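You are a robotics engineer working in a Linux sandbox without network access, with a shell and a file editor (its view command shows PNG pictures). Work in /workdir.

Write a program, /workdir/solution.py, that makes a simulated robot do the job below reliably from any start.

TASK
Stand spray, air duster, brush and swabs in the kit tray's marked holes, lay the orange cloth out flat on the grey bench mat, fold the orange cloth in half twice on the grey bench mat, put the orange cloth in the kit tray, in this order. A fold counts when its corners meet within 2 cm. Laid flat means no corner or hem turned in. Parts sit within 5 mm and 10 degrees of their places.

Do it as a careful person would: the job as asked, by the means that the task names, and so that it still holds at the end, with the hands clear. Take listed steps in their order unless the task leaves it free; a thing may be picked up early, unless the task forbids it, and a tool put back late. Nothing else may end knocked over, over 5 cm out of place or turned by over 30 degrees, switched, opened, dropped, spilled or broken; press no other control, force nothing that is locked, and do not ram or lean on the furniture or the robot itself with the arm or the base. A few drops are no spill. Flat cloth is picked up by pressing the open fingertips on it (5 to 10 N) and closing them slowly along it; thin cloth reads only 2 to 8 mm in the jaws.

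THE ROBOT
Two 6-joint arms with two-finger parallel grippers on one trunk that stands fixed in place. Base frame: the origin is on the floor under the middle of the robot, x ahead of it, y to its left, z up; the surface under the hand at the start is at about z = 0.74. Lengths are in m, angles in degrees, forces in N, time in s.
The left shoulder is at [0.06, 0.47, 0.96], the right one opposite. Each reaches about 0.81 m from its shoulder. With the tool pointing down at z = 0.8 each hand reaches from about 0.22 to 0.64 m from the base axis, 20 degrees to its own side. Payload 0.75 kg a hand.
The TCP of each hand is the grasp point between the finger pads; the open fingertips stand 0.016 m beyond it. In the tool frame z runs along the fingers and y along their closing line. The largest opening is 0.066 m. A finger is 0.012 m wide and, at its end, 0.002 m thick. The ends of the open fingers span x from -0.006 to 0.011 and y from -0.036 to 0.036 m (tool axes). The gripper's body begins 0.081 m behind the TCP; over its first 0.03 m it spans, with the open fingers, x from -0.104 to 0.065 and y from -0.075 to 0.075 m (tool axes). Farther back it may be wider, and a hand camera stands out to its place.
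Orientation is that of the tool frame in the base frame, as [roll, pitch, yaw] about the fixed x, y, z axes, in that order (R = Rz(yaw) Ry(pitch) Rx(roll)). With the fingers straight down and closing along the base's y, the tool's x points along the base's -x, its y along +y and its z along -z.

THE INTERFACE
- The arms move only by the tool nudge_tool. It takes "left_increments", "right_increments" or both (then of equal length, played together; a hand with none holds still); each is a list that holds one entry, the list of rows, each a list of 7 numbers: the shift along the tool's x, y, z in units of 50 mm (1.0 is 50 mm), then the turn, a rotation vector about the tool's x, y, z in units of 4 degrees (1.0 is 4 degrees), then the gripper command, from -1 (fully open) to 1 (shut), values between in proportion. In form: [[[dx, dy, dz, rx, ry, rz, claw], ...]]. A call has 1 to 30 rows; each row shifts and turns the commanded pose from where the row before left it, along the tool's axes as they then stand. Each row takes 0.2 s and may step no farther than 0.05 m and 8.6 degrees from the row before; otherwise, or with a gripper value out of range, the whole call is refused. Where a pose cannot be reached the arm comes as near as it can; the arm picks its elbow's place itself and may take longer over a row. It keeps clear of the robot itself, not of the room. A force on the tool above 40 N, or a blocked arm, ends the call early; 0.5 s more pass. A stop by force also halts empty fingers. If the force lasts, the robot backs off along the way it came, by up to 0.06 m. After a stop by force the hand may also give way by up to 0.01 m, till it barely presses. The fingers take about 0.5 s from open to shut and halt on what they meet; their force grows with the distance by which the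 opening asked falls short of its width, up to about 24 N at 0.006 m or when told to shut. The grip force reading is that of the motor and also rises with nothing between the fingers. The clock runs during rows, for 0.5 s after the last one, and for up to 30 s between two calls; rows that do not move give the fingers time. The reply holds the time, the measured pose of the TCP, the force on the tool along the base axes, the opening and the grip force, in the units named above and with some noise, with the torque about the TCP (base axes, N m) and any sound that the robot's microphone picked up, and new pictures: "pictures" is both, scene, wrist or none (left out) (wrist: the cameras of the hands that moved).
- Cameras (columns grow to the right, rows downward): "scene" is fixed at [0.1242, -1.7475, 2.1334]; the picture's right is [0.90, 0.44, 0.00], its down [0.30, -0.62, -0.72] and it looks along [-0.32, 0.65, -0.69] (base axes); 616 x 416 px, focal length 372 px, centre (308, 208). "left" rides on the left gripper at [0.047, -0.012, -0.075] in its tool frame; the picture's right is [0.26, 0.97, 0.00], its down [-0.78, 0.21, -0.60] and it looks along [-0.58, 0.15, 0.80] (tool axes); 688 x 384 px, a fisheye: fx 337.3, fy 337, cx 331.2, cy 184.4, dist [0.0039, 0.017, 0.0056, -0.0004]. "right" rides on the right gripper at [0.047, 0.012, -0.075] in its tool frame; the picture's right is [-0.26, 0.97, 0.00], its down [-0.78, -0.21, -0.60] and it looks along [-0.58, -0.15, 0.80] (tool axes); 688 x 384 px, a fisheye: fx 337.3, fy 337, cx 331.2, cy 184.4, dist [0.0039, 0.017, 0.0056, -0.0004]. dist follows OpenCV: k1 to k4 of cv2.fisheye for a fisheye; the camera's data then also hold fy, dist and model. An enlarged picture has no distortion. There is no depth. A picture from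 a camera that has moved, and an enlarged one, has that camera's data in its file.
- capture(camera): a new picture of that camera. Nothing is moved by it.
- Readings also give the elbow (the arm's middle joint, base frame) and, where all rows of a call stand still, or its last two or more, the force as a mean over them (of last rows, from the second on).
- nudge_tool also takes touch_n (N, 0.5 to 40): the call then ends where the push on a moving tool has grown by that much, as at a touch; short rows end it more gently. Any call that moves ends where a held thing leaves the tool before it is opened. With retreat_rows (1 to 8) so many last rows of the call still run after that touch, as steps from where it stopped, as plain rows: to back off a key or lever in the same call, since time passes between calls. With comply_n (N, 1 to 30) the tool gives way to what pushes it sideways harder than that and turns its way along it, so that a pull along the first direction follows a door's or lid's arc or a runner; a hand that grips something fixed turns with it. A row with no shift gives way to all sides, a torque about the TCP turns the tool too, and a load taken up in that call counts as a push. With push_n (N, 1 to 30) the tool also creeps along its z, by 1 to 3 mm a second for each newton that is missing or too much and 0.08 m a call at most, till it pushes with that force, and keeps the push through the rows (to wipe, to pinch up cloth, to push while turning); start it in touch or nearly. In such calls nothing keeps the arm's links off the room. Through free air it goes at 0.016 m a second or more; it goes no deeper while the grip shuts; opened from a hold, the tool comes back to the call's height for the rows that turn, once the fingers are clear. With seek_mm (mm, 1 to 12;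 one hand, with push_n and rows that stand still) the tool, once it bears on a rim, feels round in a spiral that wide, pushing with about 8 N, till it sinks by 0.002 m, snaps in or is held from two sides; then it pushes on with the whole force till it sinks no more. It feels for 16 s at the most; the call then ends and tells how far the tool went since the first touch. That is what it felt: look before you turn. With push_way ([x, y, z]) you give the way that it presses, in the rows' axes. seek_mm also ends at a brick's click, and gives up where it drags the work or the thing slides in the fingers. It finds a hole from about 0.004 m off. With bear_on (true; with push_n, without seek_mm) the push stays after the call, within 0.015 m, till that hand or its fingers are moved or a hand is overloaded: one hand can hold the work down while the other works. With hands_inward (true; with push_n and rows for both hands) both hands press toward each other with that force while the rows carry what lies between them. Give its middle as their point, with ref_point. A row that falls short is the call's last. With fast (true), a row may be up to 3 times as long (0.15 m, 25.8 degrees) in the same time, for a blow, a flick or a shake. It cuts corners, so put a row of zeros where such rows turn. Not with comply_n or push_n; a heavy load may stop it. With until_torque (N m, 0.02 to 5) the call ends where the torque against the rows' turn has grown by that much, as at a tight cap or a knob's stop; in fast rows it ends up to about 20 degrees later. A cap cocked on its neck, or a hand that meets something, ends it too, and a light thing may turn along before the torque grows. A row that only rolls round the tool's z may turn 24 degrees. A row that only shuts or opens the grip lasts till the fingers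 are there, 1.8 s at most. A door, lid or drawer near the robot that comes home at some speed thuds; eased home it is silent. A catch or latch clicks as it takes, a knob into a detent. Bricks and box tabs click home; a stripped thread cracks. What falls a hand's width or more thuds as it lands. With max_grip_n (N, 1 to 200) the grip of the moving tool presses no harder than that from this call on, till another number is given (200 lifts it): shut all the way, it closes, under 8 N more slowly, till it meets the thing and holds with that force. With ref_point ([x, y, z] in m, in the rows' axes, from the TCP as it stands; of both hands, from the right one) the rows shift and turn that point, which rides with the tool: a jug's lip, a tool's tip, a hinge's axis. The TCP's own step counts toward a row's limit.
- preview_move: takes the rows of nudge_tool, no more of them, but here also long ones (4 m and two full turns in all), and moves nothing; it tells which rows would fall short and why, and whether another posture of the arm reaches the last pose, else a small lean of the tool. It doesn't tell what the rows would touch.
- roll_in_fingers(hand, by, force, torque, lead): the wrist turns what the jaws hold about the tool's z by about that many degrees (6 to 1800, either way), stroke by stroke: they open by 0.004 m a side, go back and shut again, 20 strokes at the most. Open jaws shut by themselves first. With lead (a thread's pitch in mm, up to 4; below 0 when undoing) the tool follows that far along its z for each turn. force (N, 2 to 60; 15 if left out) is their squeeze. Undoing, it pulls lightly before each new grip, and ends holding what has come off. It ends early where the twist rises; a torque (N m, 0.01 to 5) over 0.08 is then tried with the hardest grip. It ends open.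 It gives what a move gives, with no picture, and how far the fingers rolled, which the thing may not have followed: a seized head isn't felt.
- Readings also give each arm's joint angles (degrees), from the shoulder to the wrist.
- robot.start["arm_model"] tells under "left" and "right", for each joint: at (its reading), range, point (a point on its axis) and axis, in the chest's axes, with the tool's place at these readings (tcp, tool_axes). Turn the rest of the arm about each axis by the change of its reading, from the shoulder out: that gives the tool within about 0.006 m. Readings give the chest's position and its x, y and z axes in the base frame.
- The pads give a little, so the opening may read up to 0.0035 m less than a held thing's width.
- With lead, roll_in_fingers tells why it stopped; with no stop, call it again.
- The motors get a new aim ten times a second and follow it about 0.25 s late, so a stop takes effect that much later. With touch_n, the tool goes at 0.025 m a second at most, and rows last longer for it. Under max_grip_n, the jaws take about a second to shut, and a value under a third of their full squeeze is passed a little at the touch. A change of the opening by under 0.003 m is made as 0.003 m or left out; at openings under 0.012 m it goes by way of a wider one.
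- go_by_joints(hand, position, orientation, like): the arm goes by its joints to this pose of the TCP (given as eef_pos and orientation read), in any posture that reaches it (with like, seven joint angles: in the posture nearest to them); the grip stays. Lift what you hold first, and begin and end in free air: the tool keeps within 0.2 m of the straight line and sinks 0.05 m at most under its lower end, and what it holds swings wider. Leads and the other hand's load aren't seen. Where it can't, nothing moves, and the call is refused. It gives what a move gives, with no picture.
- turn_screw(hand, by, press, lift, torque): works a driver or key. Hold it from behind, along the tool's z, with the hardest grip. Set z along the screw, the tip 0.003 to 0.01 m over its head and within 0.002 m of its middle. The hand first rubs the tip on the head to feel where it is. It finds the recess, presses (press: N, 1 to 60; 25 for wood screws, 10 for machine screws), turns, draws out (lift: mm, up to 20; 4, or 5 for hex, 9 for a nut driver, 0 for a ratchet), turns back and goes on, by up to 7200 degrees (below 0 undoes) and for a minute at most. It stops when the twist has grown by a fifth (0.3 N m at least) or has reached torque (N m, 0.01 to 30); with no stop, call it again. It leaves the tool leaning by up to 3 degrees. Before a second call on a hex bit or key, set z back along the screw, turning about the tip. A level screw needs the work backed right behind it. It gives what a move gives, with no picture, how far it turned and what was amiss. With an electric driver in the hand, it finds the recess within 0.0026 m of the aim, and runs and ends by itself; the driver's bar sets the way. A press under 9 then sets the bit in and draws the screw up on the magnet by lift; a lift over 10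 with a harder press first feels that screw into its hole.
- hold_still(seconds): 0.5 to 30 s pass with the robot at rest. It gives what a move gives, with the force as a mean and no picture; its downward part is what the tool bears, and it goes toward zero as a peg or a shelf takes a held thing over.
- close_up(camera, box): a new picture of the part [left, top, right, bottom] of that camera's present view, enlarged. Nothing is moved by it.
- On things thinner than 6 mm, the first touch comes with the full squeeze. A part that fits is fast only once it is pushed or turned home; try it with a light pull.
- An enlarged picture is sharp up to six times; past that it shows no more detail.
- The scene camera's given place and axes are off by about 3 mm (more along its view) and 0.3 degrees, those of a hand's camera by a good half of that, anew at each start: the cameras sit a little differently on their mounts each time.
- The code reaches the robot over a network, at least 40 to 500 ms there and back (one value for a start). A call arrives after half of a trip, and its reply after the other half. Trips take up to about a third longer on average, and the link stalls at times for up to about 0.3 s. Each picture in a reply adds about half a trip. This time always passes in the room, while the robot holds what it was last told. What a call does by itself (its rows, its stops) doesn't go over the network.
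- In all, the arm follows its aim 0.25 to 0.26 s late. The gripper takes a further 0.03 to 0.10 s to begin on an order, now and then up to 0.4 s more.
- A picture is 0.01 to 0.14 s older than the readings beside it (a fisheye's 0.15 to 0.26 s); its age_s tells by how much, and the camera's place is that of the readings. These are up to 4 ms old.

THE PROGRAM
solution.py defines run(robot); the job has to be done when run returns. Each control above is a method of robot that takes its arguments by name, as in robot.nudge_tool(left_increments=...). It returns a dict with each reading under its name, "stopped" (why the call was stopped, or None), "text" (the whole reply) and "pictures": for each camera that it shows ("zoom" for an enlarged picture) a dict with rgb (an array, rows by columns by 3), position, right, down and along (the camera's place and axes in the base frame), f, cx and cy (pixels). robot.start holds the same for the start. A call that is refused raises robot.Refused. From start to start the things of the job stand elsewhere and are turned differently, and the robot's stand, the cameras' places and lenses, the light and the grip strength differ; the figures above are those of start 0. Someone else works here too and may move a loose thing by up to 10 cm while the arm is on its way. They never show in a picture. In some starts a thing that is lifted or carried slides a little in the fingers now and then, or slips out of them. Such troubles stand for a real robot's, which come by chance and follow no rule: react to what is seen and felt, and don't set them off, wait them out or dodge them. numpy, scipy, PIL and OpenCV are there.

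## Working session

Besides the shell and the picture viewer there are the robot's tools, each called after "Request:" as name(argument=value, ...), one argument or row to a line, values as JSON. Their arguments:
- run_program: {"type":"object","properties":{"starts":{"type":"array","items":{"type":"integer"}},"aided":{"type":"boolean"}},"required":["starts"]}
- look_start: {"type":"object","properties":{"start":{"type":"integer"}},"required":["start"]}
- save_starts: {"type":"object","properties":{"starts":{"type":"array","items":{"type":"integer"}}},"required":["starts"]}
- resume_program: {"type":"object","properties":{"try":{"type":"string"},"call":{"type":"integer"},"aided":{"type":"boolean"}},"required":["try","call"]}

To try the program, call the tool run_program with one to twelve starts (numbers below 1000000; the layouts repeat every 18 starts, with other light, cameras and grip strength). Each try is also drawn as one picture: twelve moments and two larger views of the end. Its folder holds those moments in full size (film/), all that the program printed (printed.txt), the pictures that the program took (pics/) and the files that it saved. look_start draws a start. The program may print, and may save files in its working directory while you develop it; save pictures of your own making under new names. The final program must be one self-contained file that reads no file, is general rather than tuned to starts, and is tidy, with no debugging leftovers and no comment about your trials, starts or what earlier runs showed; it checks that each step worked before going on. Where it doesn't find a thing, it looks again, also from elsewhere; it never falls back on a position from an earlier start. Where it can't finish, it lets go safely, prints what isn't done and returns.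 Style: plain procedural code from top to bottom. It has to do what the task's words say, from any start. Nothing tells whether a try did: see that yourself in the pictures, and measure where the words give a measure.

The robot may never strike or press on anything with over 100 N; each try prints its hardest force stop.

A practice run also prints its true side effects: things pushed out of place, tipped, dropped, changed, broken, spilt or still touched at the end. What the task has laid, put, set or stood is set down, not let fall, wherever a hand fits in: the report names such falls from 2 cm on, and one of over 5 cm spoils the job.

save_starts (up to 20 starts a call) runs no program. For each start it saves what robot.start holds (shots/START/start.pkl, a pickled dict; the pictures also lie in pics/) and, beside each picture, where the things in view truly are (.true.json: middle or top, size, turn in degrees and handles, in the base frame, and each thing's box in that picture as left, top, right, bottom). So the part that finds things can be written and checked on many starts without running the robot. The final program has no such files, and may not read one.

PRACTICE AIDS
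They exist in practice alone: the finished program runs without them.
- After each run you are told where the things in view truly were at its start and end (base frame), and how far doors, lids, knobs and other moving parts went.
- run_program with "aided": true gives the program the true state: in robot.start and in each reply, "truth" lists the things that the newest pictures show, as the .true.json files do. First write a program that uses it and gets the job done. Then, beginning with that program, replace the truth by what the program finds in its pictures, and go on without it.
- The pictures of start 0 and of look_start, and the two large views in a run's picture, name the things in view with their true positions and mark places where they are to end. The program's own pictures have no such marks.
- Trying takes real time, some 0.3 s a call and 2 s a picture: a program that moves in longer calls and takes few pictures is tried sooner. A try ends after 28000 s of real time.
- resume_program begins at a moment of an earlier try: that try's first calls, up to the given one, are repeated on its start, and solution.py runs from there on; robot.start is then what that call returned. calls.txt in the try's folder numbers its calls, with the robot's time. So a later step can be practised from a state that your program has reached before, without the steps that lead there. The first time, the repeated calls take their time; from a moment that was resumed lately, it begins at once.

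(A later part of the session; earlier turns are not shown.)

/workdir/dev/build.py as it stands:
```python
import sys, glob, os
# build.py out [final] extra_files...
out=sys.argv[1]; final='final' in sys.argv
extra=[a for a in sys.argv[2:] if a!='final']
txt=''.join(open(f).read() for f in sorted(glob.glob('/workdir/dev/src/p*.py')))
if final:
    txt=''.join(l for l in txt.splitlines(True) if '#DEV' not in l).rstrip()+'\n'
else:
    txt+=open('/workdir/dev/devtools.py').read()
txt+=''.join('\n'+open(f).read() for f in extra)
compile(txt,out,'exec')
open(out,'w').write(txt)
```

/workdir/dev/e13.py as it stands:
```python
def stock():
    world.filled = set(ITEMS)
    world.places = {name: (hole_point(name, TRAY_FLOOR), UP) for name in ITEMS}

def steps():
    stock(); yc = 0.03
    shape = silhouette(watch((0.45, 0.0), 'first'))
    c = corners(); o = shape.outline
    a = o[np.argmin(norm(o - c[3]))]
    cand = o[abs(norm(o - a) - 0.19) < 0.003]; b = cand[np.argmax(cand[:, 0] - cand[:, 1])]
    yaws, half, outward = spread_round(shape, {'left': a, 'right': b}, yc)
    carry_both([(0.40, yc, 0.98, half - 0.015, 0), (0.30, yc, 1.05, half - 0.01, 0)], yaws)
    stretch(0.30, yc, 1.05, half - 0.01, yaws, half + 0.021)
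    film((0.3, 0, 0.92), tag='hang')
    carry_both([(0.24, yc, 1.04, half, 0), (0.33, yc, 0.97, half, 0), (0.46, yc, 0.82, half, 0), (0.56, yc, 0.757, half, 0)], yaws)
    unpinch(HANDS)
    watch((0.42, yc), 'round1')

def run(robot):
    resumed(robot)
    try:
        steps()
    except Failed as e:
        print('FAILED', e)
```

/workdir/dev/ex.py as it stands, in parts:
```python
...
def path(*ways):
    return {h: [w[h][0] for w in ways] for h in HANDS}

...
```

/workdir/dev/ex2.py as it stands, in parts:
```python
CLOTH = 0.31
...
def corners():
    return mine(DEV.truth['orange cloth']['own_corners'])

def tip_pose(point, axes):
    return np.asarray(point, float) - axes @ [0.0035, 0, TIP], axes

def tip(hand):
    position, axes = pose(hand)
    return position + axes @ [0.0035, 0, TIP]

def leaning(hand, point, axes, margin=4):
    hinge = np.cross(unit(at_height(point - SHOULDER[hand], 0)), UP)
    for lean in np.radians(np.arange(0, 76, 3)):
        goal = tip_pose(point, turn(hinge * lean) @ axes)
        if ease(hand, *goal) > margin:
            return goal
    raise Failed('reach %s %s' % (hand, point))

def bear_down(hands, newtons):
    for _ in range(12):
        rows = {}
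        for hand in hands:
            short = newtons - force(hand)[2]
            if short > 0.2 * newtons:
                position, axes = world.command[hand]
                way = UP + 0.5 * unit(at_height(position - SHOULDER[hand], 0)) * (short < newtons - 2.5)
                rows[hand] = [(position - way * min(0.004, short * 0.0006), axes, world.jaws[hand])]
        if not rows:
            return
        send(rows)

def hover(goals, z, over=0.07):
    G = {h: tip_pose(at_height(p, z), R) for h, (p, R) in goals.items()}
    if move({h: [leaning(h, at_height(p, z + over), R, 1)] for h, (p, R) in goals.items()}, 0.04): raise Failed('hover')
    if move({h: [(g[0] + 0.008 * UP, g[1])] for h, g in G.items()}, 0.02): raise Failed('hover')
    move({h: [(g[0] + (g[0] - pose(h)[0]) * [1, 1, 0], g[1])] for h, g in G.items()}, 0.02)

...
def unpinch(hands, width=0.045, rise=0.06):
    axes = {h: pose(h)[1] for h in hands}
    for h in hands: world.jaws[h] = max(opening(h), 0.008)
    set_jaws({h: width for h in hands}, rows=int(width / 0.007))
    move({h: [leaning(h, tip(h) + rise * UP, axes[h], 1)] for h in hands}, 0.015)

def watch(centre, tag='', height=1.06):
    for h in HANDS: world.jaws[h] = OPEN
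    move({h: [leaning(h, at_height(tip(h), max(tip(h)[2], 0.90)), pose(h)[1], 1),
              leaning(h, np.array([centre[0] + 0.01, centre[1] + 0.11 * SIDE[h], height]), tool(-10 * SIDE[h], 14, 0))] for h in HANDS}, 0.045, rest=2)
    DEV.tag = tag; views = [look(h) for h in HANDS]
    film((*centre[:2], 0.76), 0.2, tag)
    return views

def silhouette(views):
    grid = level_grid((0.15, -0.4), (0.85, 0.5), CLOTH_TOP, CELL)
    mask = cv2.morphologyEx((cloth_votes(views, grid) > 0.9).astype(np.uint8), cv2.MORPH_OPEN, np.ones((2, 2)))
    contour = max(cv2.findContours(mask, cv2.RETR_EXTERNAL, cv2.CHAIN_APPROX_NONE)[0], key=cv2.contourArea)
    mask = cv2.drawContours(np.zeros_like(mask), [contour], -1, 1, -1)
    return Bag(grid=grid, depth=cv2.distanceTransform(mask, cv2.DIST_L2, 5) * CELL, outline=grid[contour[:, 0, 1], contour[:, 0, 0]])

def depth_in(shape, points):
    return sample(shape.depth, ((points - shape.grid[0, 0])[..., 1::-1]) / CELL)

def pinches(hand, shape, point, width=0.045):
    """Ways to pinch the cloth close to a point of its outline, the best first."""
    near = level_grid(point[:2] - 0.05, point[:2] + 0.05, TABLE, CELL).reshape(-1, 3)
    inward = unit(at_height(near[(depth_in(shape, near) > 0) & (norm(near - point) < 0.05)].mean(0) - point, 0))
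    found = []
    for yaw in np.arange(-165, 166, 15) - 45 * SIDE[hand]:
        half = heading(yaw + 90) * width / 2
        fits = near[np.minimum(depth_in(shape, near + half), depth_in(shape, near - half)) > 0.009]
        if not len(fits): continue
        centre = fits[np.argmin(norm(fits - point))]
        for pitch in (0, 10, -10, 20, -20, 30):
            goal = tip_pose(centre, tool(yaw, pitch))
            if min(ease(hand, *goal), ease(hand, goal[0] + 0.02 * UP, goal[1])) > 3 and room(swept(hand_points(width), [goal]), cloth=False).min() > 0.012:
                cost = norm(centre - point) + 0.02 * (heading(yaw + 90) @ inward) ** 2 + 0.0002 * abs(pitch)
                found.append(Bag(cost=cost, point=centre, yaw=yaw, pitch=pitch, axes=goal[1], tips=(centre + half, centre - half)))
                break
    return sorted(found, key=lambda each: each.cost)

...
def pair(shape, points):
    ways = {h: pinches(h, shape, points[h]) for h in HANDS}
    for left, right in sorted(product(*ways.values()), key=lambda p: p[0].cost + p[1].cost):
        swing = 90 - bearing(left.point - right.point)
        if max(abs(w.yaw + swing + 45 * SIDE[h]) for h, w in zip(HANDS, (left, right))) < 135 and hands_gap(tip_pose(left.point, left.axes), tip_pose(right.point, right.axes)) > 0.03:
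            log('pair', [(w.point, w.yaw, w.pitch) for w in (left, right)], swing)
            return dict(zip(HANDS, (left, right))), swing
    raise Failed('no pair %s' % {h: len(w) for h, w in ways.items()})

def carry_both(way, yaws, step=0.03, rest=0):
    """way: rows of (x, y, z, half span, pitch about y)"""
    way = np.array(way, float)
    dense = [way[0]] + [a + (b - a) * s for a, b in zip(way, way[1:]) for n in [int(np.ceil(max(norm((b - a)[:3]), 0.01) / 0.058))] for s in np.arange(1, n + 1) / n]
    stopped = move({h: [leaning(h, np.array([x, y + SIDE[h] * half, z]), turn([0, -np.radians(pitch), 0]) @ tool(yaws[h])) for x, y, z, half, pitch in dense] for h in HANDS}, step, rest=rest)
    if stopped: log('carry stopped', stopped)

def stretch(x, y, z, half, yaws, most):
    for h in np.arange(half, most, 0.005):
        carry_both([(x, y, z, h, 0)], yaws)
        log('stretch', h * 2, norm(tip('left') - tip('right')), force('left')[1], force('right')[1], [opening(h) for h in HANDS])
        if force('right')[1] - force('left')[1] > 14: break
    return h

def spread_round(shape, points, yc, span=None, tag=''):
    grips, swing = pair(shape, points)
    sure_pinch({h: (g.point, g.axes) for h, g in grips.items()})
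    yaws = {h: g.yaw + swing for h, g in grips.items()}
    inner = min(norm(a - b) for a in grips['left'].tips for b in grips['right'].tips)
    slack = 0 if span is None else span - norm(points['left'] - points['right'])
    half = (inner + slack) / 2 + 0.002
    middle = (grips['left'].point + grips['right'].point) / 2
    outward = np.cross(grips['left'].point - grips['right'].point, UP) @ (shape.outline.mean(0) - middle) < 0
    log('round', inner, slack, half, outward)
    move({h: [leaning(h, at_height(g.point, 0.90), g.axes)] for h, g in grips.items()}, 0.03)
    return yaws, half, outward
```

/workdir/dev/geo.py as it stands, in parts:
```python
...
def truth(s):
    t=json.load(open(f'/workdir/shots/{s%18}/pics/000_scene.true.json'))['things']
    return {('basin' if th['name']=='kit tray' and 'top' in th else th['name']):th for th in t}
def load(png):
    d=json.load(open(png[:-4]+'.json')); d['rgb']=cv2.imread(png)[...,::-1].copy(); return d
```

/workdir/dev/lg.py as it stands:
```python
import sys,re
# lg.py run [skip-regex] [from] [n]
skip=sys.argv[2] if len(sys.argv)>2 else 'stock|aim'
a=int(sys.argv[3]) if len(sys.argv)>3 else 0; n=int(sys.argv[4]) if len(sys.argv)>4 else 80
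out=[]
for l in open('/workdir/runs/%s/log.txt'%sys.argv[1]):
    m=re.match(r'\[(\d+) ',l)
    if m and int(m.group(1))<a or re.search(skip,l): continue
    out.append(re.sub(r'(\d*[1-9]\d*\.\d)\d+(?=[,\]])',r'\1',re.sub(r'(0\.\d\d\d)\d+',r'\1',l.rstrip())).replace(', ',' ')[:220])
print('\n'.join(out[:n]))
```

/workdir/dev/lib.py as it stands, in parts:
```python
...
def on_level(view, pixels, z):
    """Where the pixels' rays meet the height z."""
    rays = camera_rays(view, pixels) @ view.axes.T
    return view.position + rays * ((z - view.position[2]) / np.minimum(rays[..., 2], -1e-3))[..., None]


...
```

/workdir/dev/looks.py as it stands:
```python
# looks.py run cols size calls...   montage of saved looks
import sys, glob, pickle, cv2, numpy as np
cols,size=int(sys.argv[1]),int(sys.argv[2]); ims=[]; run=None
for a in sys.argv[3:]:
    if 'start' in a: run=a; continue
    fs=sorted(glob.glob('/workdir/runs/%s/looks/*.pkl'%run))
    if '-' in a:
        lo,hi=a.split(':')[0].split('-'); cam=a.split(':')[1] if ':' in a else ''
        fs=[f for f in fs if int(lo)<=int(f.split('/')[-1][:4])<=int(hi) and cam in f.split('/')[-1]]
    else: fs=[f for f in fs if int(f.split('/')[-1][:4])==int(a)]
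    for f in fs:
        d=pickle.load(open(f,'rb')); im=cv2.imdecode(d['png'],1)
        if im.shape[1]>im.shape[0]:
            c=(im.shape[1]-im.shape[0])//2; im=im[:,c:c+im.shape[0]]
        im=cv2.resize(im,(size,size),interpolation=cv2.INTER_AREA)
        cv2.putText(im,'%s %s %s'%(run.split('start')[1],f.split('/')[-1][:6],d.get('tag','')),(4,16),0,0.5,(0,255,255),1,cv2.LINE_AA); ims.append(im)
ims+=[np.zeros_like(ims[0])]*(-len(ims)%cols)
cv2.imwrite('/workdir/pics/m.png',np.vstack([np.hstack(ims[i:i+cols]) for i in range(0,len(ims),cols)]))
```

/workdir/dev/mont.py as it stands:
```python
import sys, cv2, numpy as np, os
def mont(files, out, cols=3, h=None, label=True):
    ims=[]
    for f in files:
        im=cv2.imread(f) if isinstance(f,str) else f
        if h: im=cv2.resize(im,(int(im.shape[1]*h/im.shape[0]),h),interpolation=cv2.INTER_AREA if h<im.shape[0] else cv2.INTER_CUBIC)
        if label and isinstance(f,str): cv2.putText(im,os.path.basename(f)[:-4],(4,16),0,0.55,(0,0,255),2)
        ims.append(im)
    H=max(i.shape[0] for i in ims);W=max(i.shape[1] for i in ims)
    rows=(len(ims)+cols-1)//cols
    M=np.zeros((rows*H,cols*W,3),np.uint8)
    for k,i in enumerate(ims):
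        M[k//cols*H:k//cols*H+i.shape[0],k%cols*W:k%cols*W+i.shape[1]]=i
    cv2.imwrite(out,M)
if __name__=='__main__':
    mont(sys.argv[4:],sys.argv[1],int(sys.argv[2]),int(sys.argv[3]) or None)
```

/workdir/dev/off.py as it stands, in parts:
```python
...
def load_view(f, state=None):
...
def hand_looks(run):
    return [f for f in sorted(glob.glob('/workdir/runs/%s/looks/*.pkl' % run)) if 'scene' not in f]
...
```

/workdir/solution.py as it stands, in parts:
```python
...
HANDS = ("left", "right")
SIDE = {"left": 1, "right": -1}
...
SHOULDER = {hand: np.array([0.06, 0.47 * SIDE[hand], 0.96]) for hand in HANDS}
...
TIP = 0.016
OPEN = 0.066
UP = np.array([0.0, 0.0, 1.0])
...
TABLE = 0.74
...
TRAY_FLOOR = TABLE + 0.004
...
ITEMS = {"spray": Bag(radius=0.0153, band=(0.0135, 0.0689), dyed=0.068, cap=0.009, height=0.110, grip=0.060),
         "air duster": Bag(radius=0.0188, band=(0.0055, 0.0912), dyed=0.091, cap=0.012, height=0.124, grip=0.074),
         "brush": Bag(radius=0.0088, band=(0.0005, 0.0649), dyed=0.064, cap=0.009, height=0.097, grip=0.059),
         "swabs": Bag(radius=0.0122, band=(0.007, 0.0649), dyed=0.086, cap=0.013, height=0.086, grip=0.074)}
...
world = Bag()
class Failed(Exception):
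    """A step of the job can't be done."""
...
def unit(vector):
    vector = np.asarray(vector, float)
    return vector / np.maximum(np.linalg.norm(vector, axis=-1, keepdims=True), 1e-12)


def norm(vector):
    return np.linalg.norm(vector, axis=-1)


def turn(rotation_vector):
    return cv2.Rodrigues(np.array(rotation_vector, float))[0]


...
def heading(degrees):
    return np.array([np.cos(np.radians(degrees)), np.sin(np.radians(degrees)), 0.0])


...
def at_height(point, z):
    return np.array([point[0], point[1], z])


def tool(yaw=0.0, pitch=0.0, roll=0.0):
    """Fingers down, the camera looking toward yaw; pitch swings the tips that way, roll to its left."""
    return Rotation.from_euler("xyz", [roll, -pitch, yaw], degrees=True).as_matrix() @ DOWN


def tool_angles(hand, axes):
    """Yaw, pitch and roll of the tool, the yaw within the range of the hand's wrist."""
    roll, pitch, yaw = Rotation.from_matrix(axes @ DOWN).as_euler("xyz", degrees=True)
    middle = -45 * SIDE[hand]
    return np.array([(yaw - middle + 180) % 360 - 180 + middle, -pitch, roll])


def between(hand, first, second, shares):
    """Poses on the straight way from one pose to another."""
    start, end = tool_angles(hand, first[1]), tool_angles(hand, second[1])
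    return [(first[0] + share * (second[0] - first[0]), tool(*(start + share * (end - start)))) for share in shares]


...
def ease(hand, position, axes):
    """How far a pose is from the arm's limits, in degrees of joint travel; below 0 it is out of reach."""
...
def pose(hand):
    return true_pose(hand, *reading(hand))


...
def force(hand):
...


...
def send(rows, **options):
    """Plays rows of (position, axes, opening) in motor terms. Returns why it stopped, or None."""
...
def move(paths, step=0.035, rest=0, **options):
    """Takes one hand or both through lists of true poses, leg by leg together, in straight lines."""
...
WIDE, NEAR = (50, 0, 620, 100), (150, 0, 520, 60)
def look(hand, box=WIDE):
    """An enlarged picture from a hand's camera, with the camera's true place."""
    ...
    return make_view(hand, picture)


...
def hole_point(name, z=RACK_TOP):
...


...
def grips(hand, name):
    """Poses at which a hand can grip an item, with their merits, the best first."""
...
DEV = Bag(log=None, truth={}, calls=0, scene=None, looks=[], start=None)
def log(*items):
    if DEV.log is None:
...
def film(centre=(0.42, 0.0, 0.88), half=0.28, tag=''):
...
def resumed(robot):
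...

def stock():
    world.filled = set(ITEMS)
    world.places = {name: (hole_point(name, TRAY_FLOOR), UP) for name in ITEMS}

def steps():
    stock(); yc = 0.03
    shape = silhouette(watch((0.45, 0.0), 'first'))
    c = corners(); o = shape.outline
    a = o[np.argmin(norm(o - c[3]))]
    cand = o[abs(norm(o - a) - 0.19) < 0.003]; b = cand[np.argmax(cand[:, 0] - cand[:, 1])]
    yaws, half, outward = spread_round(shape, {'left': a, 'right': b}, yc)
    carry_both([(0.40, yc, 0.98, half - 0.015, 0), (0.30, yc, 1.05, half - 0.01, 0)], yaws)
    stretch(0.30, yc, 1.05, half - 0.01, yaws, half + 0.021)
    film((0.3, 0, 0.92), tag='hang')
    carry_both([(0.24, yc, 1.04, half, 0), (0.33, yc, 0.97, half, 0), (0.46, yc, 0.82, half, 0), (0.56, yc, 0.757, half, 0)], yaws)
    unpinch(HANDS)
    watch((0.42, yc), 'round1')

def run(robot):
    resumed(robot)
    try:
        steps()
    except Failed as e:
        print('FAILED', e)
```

View /workdir/pics/m.png

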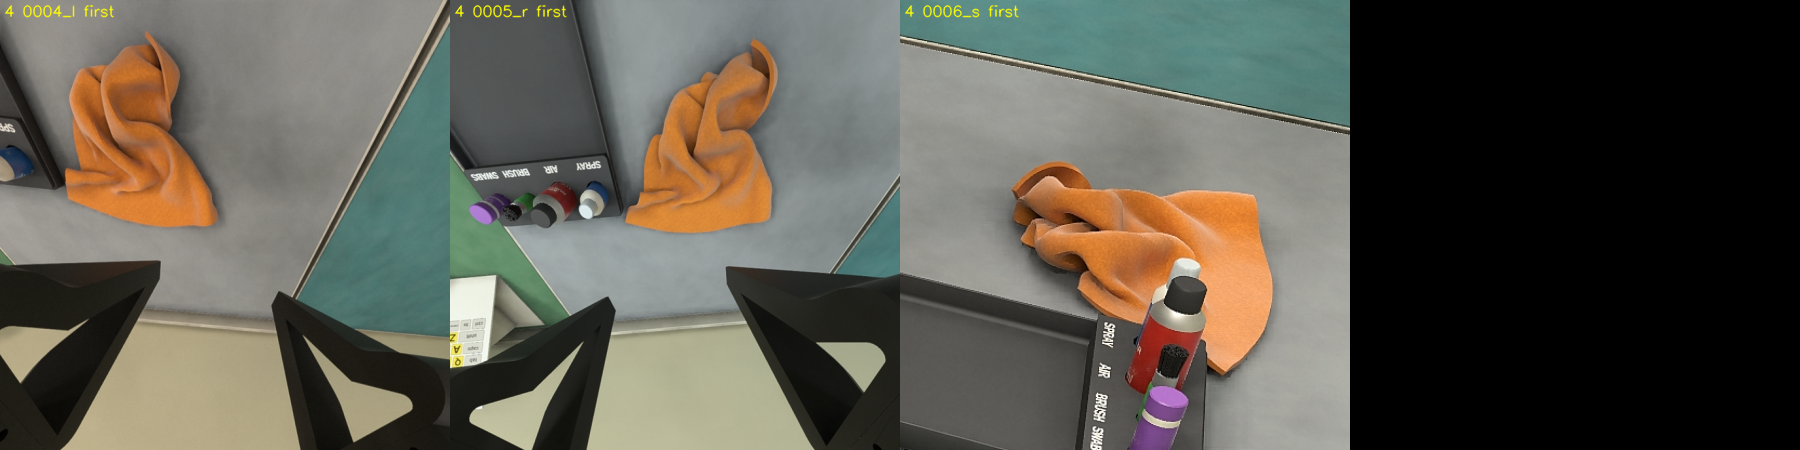

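```bash
cd /workdir && python3 - <<'EOF'
import re
s=open('dev/ex2.py').read()
old=s[s.index('def leaning'):s.index('def bear_down')]
new='''def leaning(hand, point, axes, margin=2):
    """The pose with the fingertips at a point and the tool leant toward the shoulder no more than reach asks."""
    hinge = np.cross(unit(at_height(point - SHOULDER[hand], 0)), UP)
    best = None
    for lean in np.radians(np.arange(0, 76, 2)):
        goal = tip_pose(point, turn(hinge * lean) @ axes)
        spare = ease(hand, *goal)
        if spare > margin:
            return goal
        if best is None or spare > best[0]:
            best = spare, goal
    log('no lean reaches', hand, point, best[0])
    return best[1]

def glide(paths, step=0.035, rest=0, **options):
    """Takes the fingertips of one hand or both through lists of (point, axes), leaning the tools as reach asks."""
    last = {hand: (tip(hand), pose(hand)[1]) for hand in paths}
    poses = {hand: [] for hand in paths}
    for goals in zip(*paths.values()):
        goals = {hand: (np.asarray(goal[0], float), goal[1]) for hand, goal in zip(paths, goals)}
        count = 1 + int(max(max(norm(goal[0] - last[hand][0]) / (1.9 * step), norm(tool_angles(hand, goal[1]) - tool_angles(hand, last[hand][1])) / 14) for hand, goal in goals.items()))
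        for hand, goal in goals.items():
            poses[hand] += [leaning(hand, *each) for each in between(hand, last[hand], goal, np.arange(1, count + 1) / count)]
        last = goals
    return move(poses, step, rest, **options)

'''
s=s.replace(old,new)
s=s.replace("if move({h: [leaning(h, at_height(p, z + over), R, 1)] for h, (p, R) in goals.items()}, 0.04): raise Failed('hover')",
 "if glide({h: [(at_height(p, max(z + over, min(tip(h)[2], 0.90))), R), (at_height(p, z + over), R)] for h, (p, R) in goals.items()}, 0.04): raise Failed('hover')")
s=s.replace("""    move({h: [leaning(h, at_height(tip(h), max(tip(h)[2], 0.90)), pose(h)[1], 1),
              leaning(h, np.array([centre[0] + 0.01, centre[1] + 0.11 * SIDE[h], height]), tool(-10 * SIDE[h], 14, 0))] for h in HANDS}, 0.045, rest=2)""",
"""    glide({h: [(at_height(tip(h), max(tip(h)[2], 0.90)), pose(h)[1]),
               ([centre[0] + 0.01, centre[1] + 0.11 * SIDE[h], height], tool(-10 * SIDE[h], 14, 0))] for h in HANDS}, 0.045, rest=2)""")
old=s[s.index('def carry_both'):s.index('def stretch')]
new='''def carry_both(way, yaws, step=0.03, rest=0):
    """way: rows of (x, y, z, half span, pitch about y)"""
    stopped = glide({h: [([x, y + SIDE[h] * half, z], turn([0, -np.radians(pitch), 0]) @ tool(yaws[h])) for x, y, z, half, pitch in way] for h in HANDS}, step, rest)
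    if stopped: log('carry stopped', stopped)

'''
s=s.replace(old,new)
s=s.replace("+ 0.0002 * abs(pitch)","+ 0.0001 * abs(pitch - 5) + 0.00008 * max(0, abs(yaw + 45 * SIDE[hand]) - 60)")
s=s.replace("move({h: [leaning(h, at_height(g.point, 0.90), g.axes)] for h, g in grips.items()}, 0.03)","glide({h: [(at_height(g.point, 0.90), g.axes)] for h, g in grips.items()}, 0.03)")
open('dev/ex2.py','w').write(s)
EOF
python3 dev/build.py solution.py dev/ex2.py dev/e13.py
```

```text
(no output)
```

Request:
resume_program(
  try="014_start4",
  call=180,
  aided=true,
)

```text
start 4: the program ran to its end; ended at 257 s after 29 calls; force stops 0; side effects: none; picture: runs/027_start4/film.png
truly, at the start (base frame, m): screen spray bottle middle [0.259, 0.098, 0.795], turned 136.0 degrees; air duster can middle [0.602, 0.207, 0.802], turned -110.0 degrees; keyboard brush middle [0.29, 0.163, 0.788], turned -58.0 degrees; swab tube middle [0.378, 0.142, 0.783], turned -144.0 degrees; orange cloth middle [0.449, -0.031, 0.759], its own corners [[0.348, 0.009, 0.767], [0.433, -0.053, 0.743], [0.527, -0.183, 0.748], [0.535, 0.1, 0.745]], 38% lying open; grey bench mat top [0.484, -0.048, 0.74], turned -90.0 degrees; kit tray top [0.315, -0.29, 0.744], turned -90.0 degrees; kit tray middle [0.355, -0.29, 0.757], turned -90.0 degrees
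truly, at the end (base frame, m): screen spray bottle middle [0.473, -0.211, 0.799], turned 98.0 degrees; air duster can middle [0.471, -0.267, 0.806], turned -105.0 degrees; keyboard brush middle [0.471, -0.323, 0.792], turned -67.0 degrees; swab tube middle [0.471, -0.371, 0.787], turned -132.0 degrees; orange cloth middle [0.415, 0.024, 0.751], its own corners [[0.279, 0.147, 0.743], [0.249, -0.039, 0.753], [0.494, -0.035, 0.743], [0.591, 0.122, 0.743]], 58% lying open; grey bench mat top [0.484, -0.048, 0.74], turned -90.0 degrees; kit tray top [0.315, -0.29, 0.744], turned -90.0 degrees; kit tray middle [0.355, -0.29, 0.757], turned -90.0 degrees
```

```bash
cd /workdir; python3 dev/lg.py 027_start4 xxx 0 40 | cut -c1-220; python3 dev/looks.py 4 450 027_start4 7-200
```

```text
[6 214] first cloth [[0.351 0.006 0.767] [0.436 -0.056 0.743] [0.529 -0.186 0.748] [0.538 0.097 0.745]] 0.38 0.805
[6 214] pair [(array([0.528 0.072 0.74 ]) np.int64(-105) 20) (array([ 0.55  -0.088  0.74 ]) np.int64(-15) 20)] -7.8291
[10 221] STOP stopped in row 1 (left hand): the held thing left the tool; the commanded pose is now the measured one
[12 231] pinch left 0.045 [-0.6 3.3 4.9 np.float64(12.2)] [-2.7 0.1 7.6 2.7 0.005] lifted 0.004
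[12 231] pinch right 0.045 [-1.7 0.8 2.2 np.float64(8.8)] [-1.5 2.4 3.2 2.1 0.004] lifted 0.004
[12 231] round 0.132 0 0.068 True
[15 237] stretch 0.116 0.113 -4.11 -0.83 [0.004 0.003]
[16 238] stretch 0.126 0.120 -4.5 7.3 [0.004 0.003]
[17 239] stretch 0.136 0.132 -3.8 5.5 [0.004 0.003]
[18 240] stretch 0.146 0.141 -4.5 6.3 [0.004 0.003]
[19 240] stretch 0.156 0.152 -5.4 6.0 [0.004 0.003]
[20 241] stretch 0.166 0.159 -6.5 8.4 [0.004 0.003]
[21 241] hang cloth [[0.287 0.119 0.754] [0.277 -0.105 0.77] [0.317 -0.024 0.973] [0.317 0.145 1.0]] 0.14 1.061
[28 256] round1 cloth [[0.282 0.145 0.743] [0.252 -0.041 0.753] [0.497 -0.038 0.743] [0.594 0.119 0.743]] 0.58 0.781
```

View /workdir/pics/m.png

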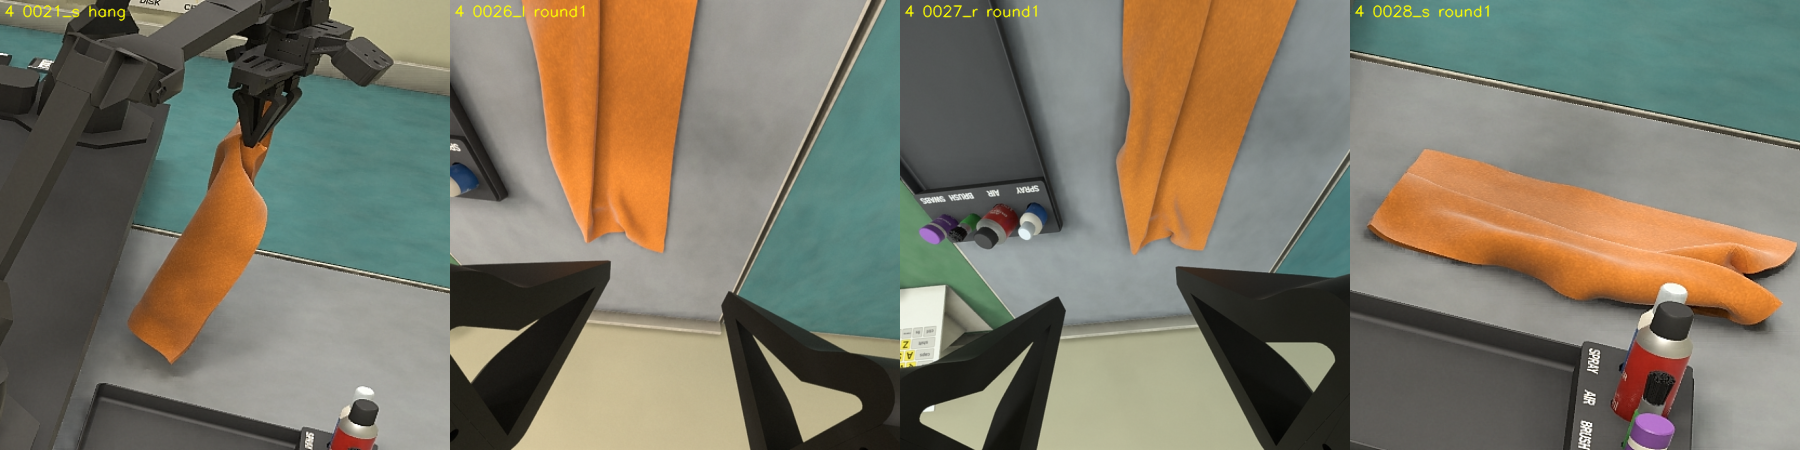

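```bash
cd /workdir && python3 - <<'EOF'
import sys; sys.path.insert(0,'dev')
from off import *
for f in [hand_looks('027_start4')[-1], hand_looks('025_start13')[0]]:
    v=load_view(f); R=v.tool[1].T@v.read[1]
    print(v.f, v.centre, 'along in tool', R[:,2], np.degrees(np.arctan2(-R[0,2],R[2,2])), 'cam', v.position, 'tcp', v.tool[0])
    print(on_level(v,[[344,0],[344,344],[0,0],[687,0]],.744))
EOF
```

```text
273.2 [335.8 490.6] along in tool [-0.5786 -0.1517  0.8014] 35.8307252461159 cam [ 0.3664 -0.0762  1.1302] tcp [ 0.4317 -0.084   1.0684]
[[ 0.2934 -0.0454  0.744 ]
 [ 0.5222 -0.059   0.744 ]
 [ 0.2764 -0.2795  0.744 ]
 [ 0.3115  0.2028  0.744 ]]
503.6 [334.6 613.1] along in tool [-0.5762  0.1532  0.8028] 35.669975126112746 cam [0.4287 0.1598 0.829 ] tcp [0.4311 0.1109 0.7601]
[[0.4187 0.1657 0.744 ]
 [0.4276 0.1326 0.744 ]
 [0.3805 0.1565 0.744 ]
 [0.4532 0.1741 0.744 ]]
```

```bash
cd /workdir
python3 - <<'EOF'
s=open('dev/ex2.py').read()
old=s[s.index('def watch'):s.index('def silhouette')]
new='''OVER = (10, 0, 660, 60)

def watching(hand, centre, distance):
    """A pose whose camera has a point in the middle of what the fingers leave free."""
    for lean in range(14, 50, 2):
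        hinge = np.cross(unit(at_height(centre - SHOULDER[hand], 0) - [0.1, 0, 0]), UP)
        axes = turn(hinge * np.radians(lean)) @ tool(-10 * SIDE[hand])
        position = centre - axes @ [0.047, 0, distance - 0.075]
        if ease(hand, position, axes) > 3: break
    return position + axes @ [0.0035, 0, TIP], axes

def watch(centre, tag='', distance=0.44):
    for h in HANDS: world.jaws[h] = OPEN
    centre = at_height(centre, TABLE)
    glide({h: [(at_height(tip(h), max(tip(h)[2], 0.90)), pose(h)[1]), watching(h, centre + [0, 0.03 * SIDE[h], 0], distance)] for h in HANDS}, 0.045, rest=2)
    DEV.tag = tag; views = [look(h, OVER) for h in HANDS]
    film((*centre[:2], 0.76), 0.2, tag)
    return views

'''
s=s.replace(old,new)
s+='''
def stock():
    world.filled = set(ITEMS)
    world.places = {name: (hole_point(name, TRAY_FLOOR), UP) for name in ITEMS}

def tauten(spots, push=4, pull=0.03):
    along = unit(spots['left'] - spots['right'])
    for h in HANDS: world.jaws[h] = 0.0
    axes = {h: max((leaning(h, spots[h] + k * along * SIDE[h] * pull + 0.02 * UP, tool(-25 * SIDE[h]), 4)[1] for k in (0, 1)), key=lambda R: R[2, 2]) for h in HANDS}
    hover({h: (spots[h], axes[h]) for h in HANDS}, TABLE + 0.008, 0.04)
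    bear_down(HANDS, push)
    before = {h: tip(h) for h in HANDS}
    for k in range(2):
        send({h: [(world.command[h][0] + along * SIDE[h] * d, world.command[h][1], 0.0) for d in np.arange(1, 4) * pull / 6] for h in HANDS})
        log('pull', [(((tip(h) - before[h]) * 1000).round(1), force(h)) for h in HANDS])
    glide({h: [(tip(h) + 0.05 * UP, axes[h])] for h in HANDS}, 0.025)

def sides():
    c = corners()
    log('sides', norm(c - np.roll(c, 1, 0)), 'diagonals', norm(c[:2] - c[2:]), DEV.truth['orange cloth']['lies_open'], DEV.truth['orange cloth']['top_z'])

def named():
    """near-right, near-left, far-left, far-right"""
    c = corners(); m = c.mean(0)
    return np.array([at_height(c[np.argmax((c - m) @ heading(a))], TABLE) for a in (225, 135, 45, 315)])
'''
open('dev/ex2.py','w').write(s)
EOF
cat > dev/e14.py <<'EOF'
def steps():
    stock(); yc = 0.03
    shape = silhouette(watch((0.43, 0.03), 'round1'))
    c = corners(); o = shape.outline
    a, b = (o[np.argmin(norm(o - c[k]))] for k in (3, 0))
    yaws, half, outward = spread_round(shape, {'left': a, 'right': b}, yc, CLOTH)
    carry_both([(0.45, yc, 1.0, half - 0.01, 0), (0.60, yc, 1.05, half, 30)], yaws, rest=2)
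    film((0.55, 0, 0.92), tag='hang')
    carry_both([(0.55, yc, 1.01, half, 25), (0.41, yc, 0.84, half, 10), (0.34, yc, 0.775, half, 0), (0.29, yc, 0.754, half, 0)], yaws)
    unpinch(HANDS)
    watch((0.42, yc), 'round2'); sides()
    for pair_ in ((2, 0), (1, 3)):
        q = named(); e = unit(q[pair_[0]] - q[pair_[1]])
        tauten({'left': q[pair_[0]] - 0.025 * e, 'right': q[pair_[1]] + 0.025 * e})
        film((0.42, yc, 0.75), 0.2, 'pulled'); sides()
    watch((0.42, yc), 'smooth'); sides()

def run(robot):
    resumed(robot)
    try:
        steps()
    except Failed as e:
        print('FAILED', e)
EOF
python3 dev/build.py solution.py dev/ex2.py dev/e14.py; tail -8 runs/027_start4/calls.txt
```

```text
202 241.5 s close_up
203 246.9 s nudge_tool
204 249.4 s nudge_tool
205 251.0 s nudge_tool
206 255.8 s nudge_tool
207 255.9 s close_up
208 256.2 s close_up
209 256.4 s close_up
```

Request:
resume_program(
  try="027_start4",
  call=206,
  aided=true,
)

```text
start 4: the program ran to its end; ended at 321 s after 43 calls; force stops 0; side effects: none; picture: runs/028_start4/film.png
truly, at the start (base frame, m): screen spray bottle middle [0.259, 0.098, 0.795], turned 136.0 degrees; air duster can middle [0.602, 0.207, 0.802], turned -110.0 degrees; keyboard brush middle [0.29, 0.163, 0.788], turned -58.0 degrees; swab tube middle [0.378, 0.142, 0.783], turned -144.0 degrees; orange cloth middle [0.449, -0.031, 0.759], its own corners [[0.348, 0.009, 0.767], [0.433, -0.053, 0.743], [0.527, -0.183, 0.748], [0.535, 0.1, 0.745]], 38% lying open; grey bench mat top [0.484, -0.048, 0.74], turned -90.0 degrees; kit tray top [0.315, -0.29, 0.744], turned -90.0 degrees; kit tray middle [0.355, -0.29, 0.757], turned -90.0 degrees
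truly, at the end (base frame, m): screen spray bottle middle [0.473, -0.211, 0.799], turned 98.0 degrees; air duster can middle [0.471, -0.267, 0.806], turned -105.0 degrees; keyboard brush middle [0.471, -0.323, 0.792], turned -67.0 degrees; swab tube middle [0.471, -0.371, 0.787], turned -132.0 degrees; orange cloth middle [0.431, 0.02, 0.744], its own corners [[0.263, -0.107, 0.745], [0.542, -0.13, 0.743], [0.599, 0.155, 0.745], [0.29, 0.197, 0.743]], 96% lying open; grey bench mat top [0.484, -0.048, 0.74], turned -90.0 degrees; kit tray top [0.315, -0.29, 0.744], turned -90.0 degrees; kit tray middle [0.355, -0.29, 0.757], turned -90.0 degrees
```

```bash
cd /workdir; python3 dev/lg.py 028_start4 xxx 0 40 | cut -c1-220; python3 dev/looks.py 4 450 028_start4 0-200
```

```text
[6 260] round1 cloth [[0.282 0.145 0.743] [0.252 -0.041 0.753] [0.497 -0.038 0.743] [0.594 0.119 0.743]] 0.58 0.781
[6 260] pair [(array([0.566 0.114 0.74 ]) np.int64(-90) 20) (array([0.31  0.124 0.74 ]) np.int64(-75) -20)] 92.237
[11 277] pinch left 0.045 [-0.9 1.5 4.1 np.float64(11.9)] [-2.4 -3.5 4.0 12.7 0.007] lifted 0.006
[11 277] pinch right 0.045 [0.8 1.6 2.4 np.float64(8.3)] [5.4 3.6 2.9 5.5 0.003] lifted 0.003
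[11 277] round 0.212 -0.000 0.107 False
[14 285] hang cloth [[0.589 -0.083 1.0] [0.616 -0.143 0.786] [0.617 0.154 0.76] [0.595 0.146 1.0]] 0.13 1.054
[21 297] round2 cloth [[0.284 -0.09 0.743] [0.545 -0.131 0.743] [0.6 0.156 0.746] [0.291 0.155 0.744]] 0.89 0.769
[21 297] sides [0.245 0.264 0.292 0.309] diagonals [0.401 0.381] 0.89 0.769
[26 304] pull [(array([ 5.7 -2.2 -0.1]) array([-10.1   4.8   8. ])) (array([-4.2 -6.3 -1.3]) array([4.7 5.1 5.1]))]
[27 306] pull [(array([13.  -2.8  0.1]) array([-10.4   3.1   8.1])) (array([-15.3 -16.2  -1.7]) array([5.7 6.1 4.4]))]
[29 307] pulled cloth [[0.268 -0.109 0.743] [0.545 -0.131 0.743] [0.611 0.154 0.745] [0.299 0.165 0.743]] 0.93 0.762
[29 307] sides [0.275 0.277 0.292 0.312] diagonals [0.432 0.384] 0.93 0.762
[35 314] pull [(array([-4.9  6.7 -0.2]) array([ 3.8 -6.2  4.6])) (array([ 0.8 -0.1 -0.3]) array([-7.9 -1.5  4.1]))]
[36 316] pull [(array([-13.5  19.    0.1]) array([ 4.5 -6.6  3.8])) (array([10.  -8.8  0. ]) array([-8.1 -1.7  4.9]))]
[38 317] pulled cloth [[0.266 -0.109 0.745] [0.545 -0.133 0.743] [0.602 0.152 0.745] [0.294 0.195 0.743]] 0.96 0.759
[38 317] sides [0.305 0.28 0.290 0.311] diagonals [0.426 0.412] 0.96 0.759
[42 320] smooth cloth [[0.266 -0.109 0.745] [0.545 -0.133 0.743] [0.602 0.152 0.745] [0.294 0.195 0.743]] 0.96 0.759
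[42 320] sides [0.305 0.28 0.290 0.311] diagonals [0.426 0.412] 0.96 0.759
```

View /workdir/pics/m.png

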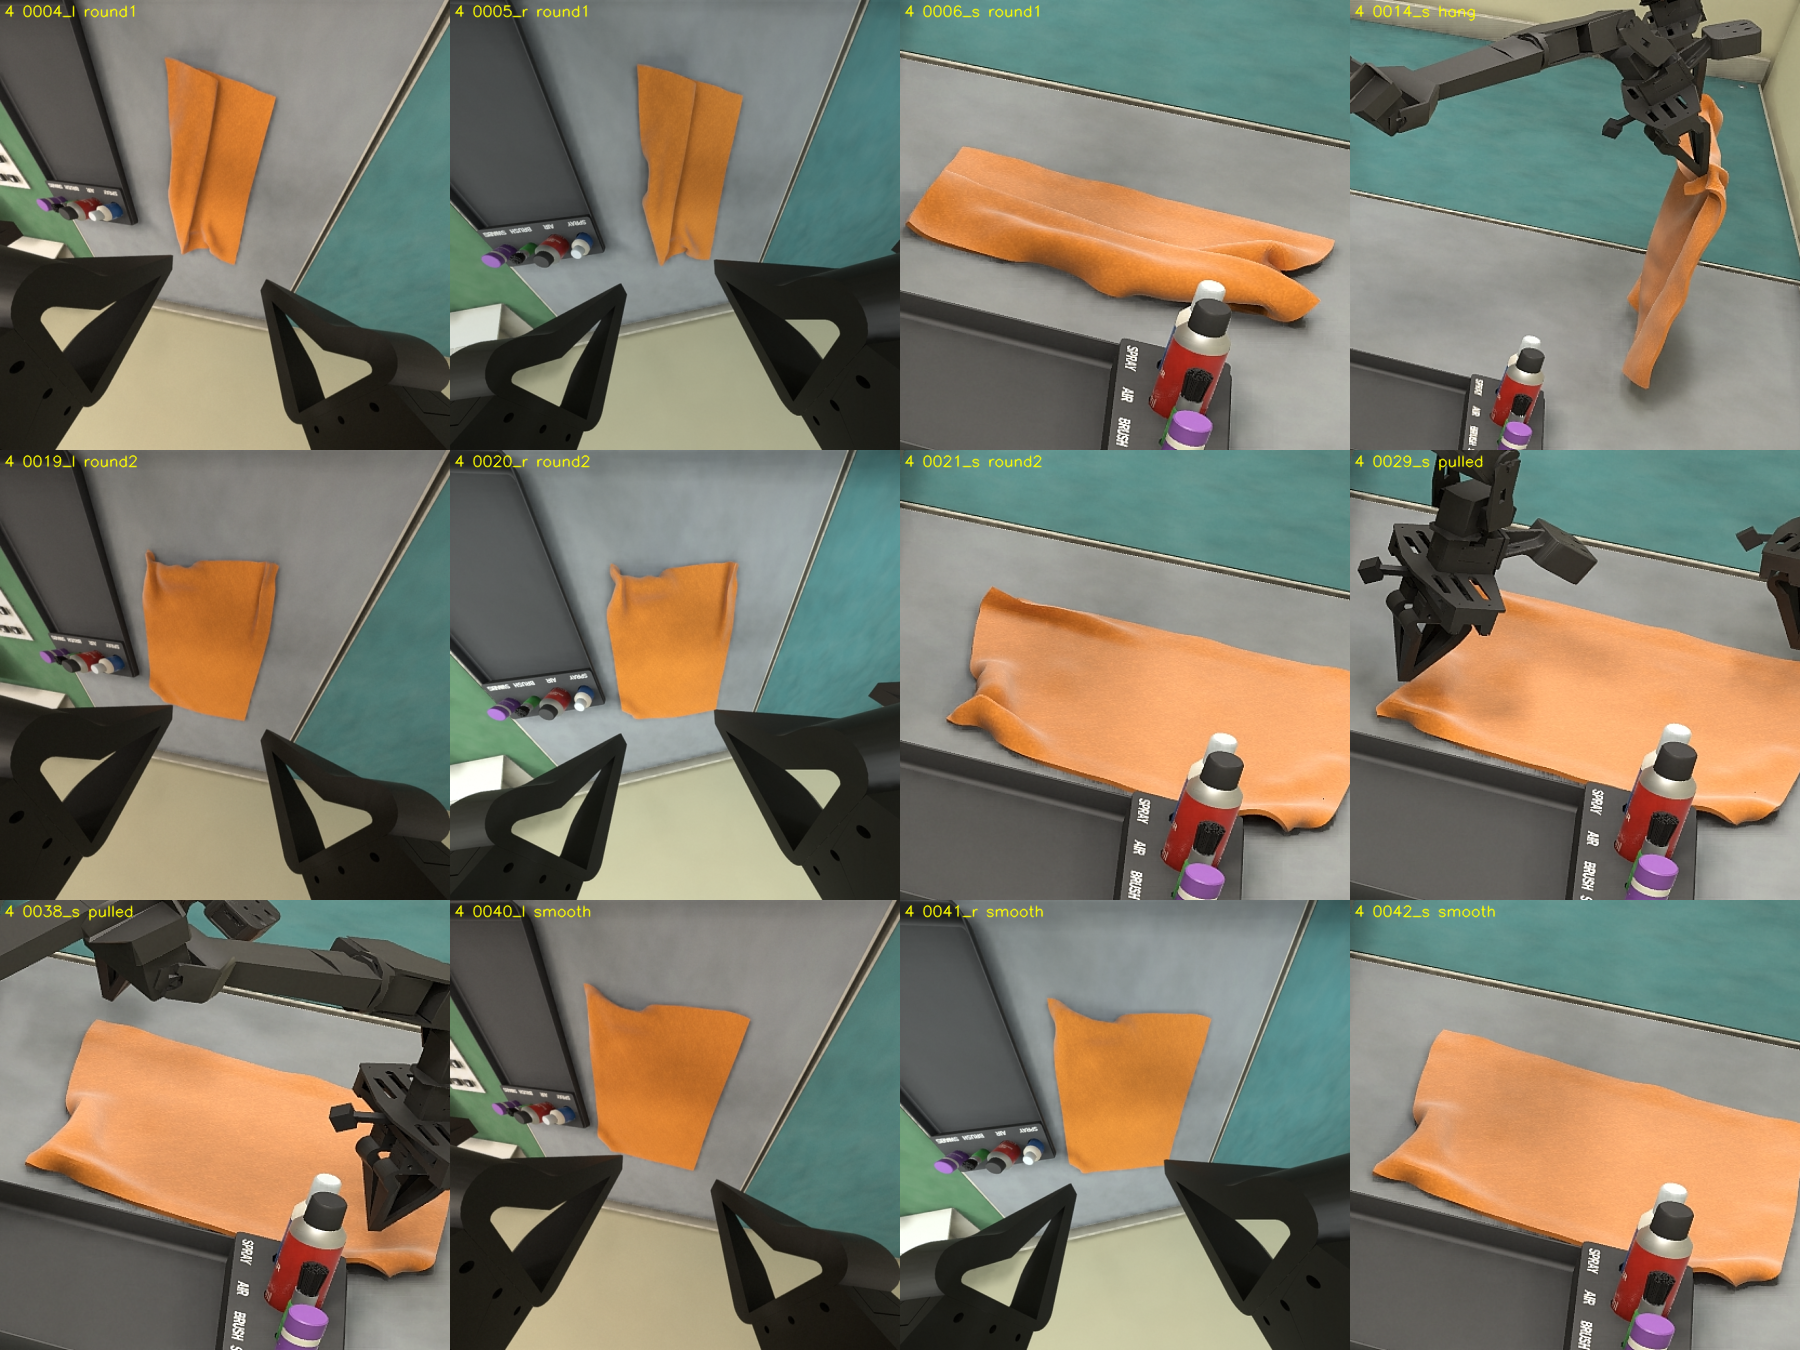

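```bash
cd /workdir && python3 - <<'EOF'
import sys; sys.path.insert(0,'dev')
from off import *
F=sorted(glob.glob('runs/028_start4/looks/*.pkl'))
ims=[]
def crop(f,box):
    im=cv2.imdecode(pickle.load(open(f,'rb'))['png'],1); x0,y0,x1,y1=box
    return cv2.resize(im[y0:y1,x0:x1],(600,600),interpolation=cv2.INTER_CUBIC)
g=lambda n:[f for f in F if n in f][0]
ims=[crop(g('0014'),(300,80,616,396)),crop(g('0042'),(380,200,596,416)),crop(g('0042'),(100,100,316,316))]
v=load_view(g('0041')); print(v.f,v.centre)
cv2.imwrite('pics/m.png',np.hstack(ims))
EOF
```

```text
216.0 [335.5 462.5]
```

View /workdir/pics/m.png

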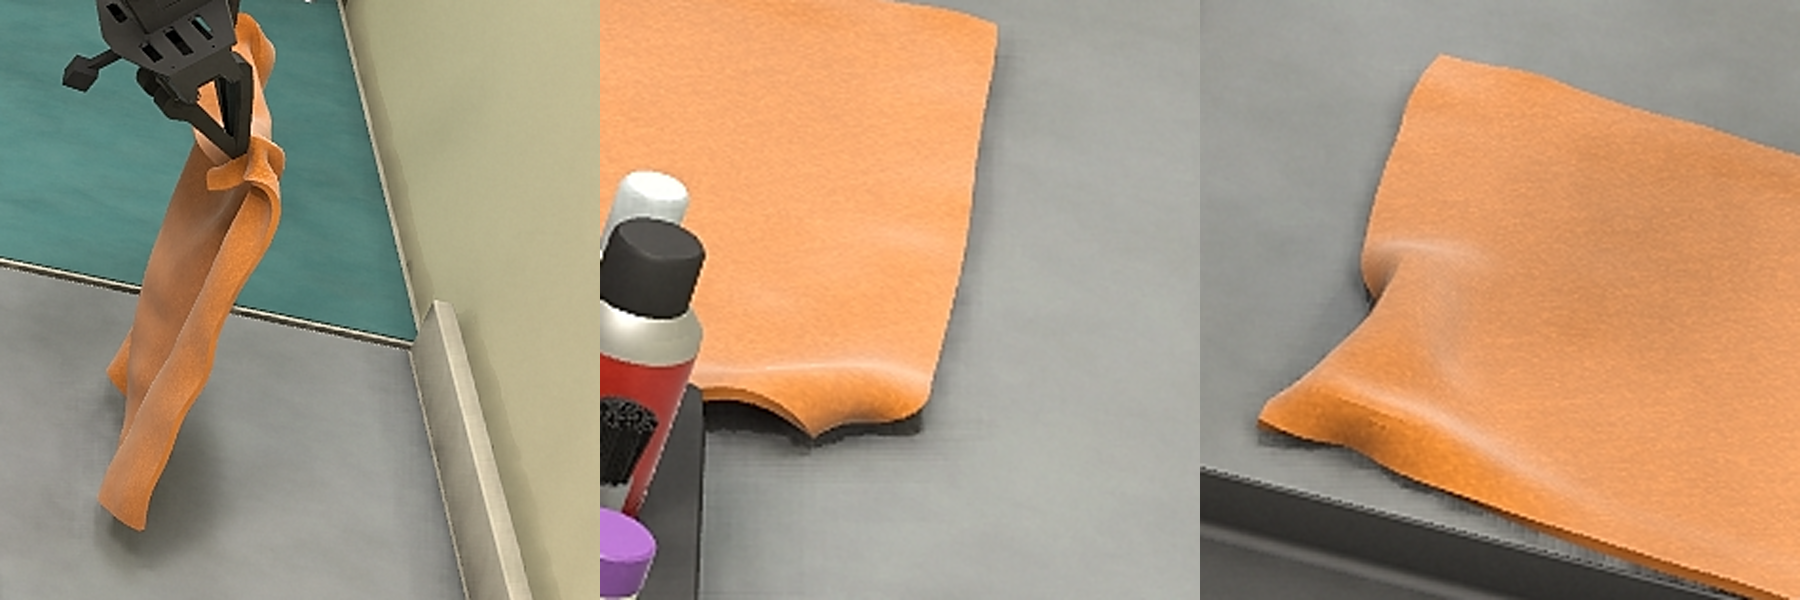

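```bash
cd /workdir
python3 - <<'EOF'
s=open('dev/ex2.py').read()
s=s.replace("def pinches(hand, shape, point, width=0.045):","def pinches(hand, shape, point, along, width=0.045):")
s=s.replace("    inward = unit(at_height(near[(depth_in(shape, near) > 0) & (norm(near - point) < 0.05)].mean(0) - point, 0))\n","")
s=s.replace("0.02 * (heading(yaw + 90) @ inward) ** 2","0.03 * (heading(yaw + 90) @ along) ** 2")
s=s.replace("pinches(h, shape, points[h])","pinches(h, shape, points[h], unit(points['left'] - points['right']))")
s=s.replace("OVER = (10, 0, 660, 60)","OVER = (40, 0, 630, 60)")
s=s.replace("position = centre - axes @ [0.047, 0, distance - 0.075]","position = centre - axes @ [0.047 + 0.03, 0, distance - 0.075]")
open('dev/ex2.py','w').write(s)
EOF
cat > dev/e14.py <<'EOF'
def steps():
    stock(); yc = 0.04
    shape = silhouette(watch((0.43, 0.03), 'before'))
    q = named(); o = shape.outline
    a, b = (o[np.argmin(norm(o - q[k]))] for k in (1, 0))
    yaws, half, outward = spread_round(shape, {'left': a, 'right': b}, yc, CLOTH)
    carry_both([(0.45, yc, 1.0, half - 0.01, 0), (0.60, yc, 1.05, half, 30)], yaws, rest=2)
    film((0.55, 0, 0.92), tag='hang')
    carry_both([(0.55, yc, 1.01, half, 25), (0.41, yc, 0.84, half, 10), (0.35, yc, 0.78, half, 0), (0.30, yc, 0.768, half, 0)], yaws)
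    film((0.32, 0, 0.77), 0.15, tag='laid')
    p, R = tip('right'), pose('right')[1]
    move({'right': [tip_pose(at_height(p, TABLE + 0.004), R)]}, 0.012); bear_down(['right'], 5)
    unpinch(HANDS, 0.055)
    watch((0.42, yc), 'round3'); sides()

def run(robot):
    resumed(robot)
    try:
        steps()
    except Failed as e:
        print('FAILED', e)
EOF
python3 dev/build.py solution.py dev/ex2.py dev/e14.py; tail -5 runs/028_start4/calls.txt
```

```text
245 317.1 s close_up
246 320.2 s nudge_tool
247 320.3 s close_up
248 320.6 s close_up
249 320.8 s close_up
```

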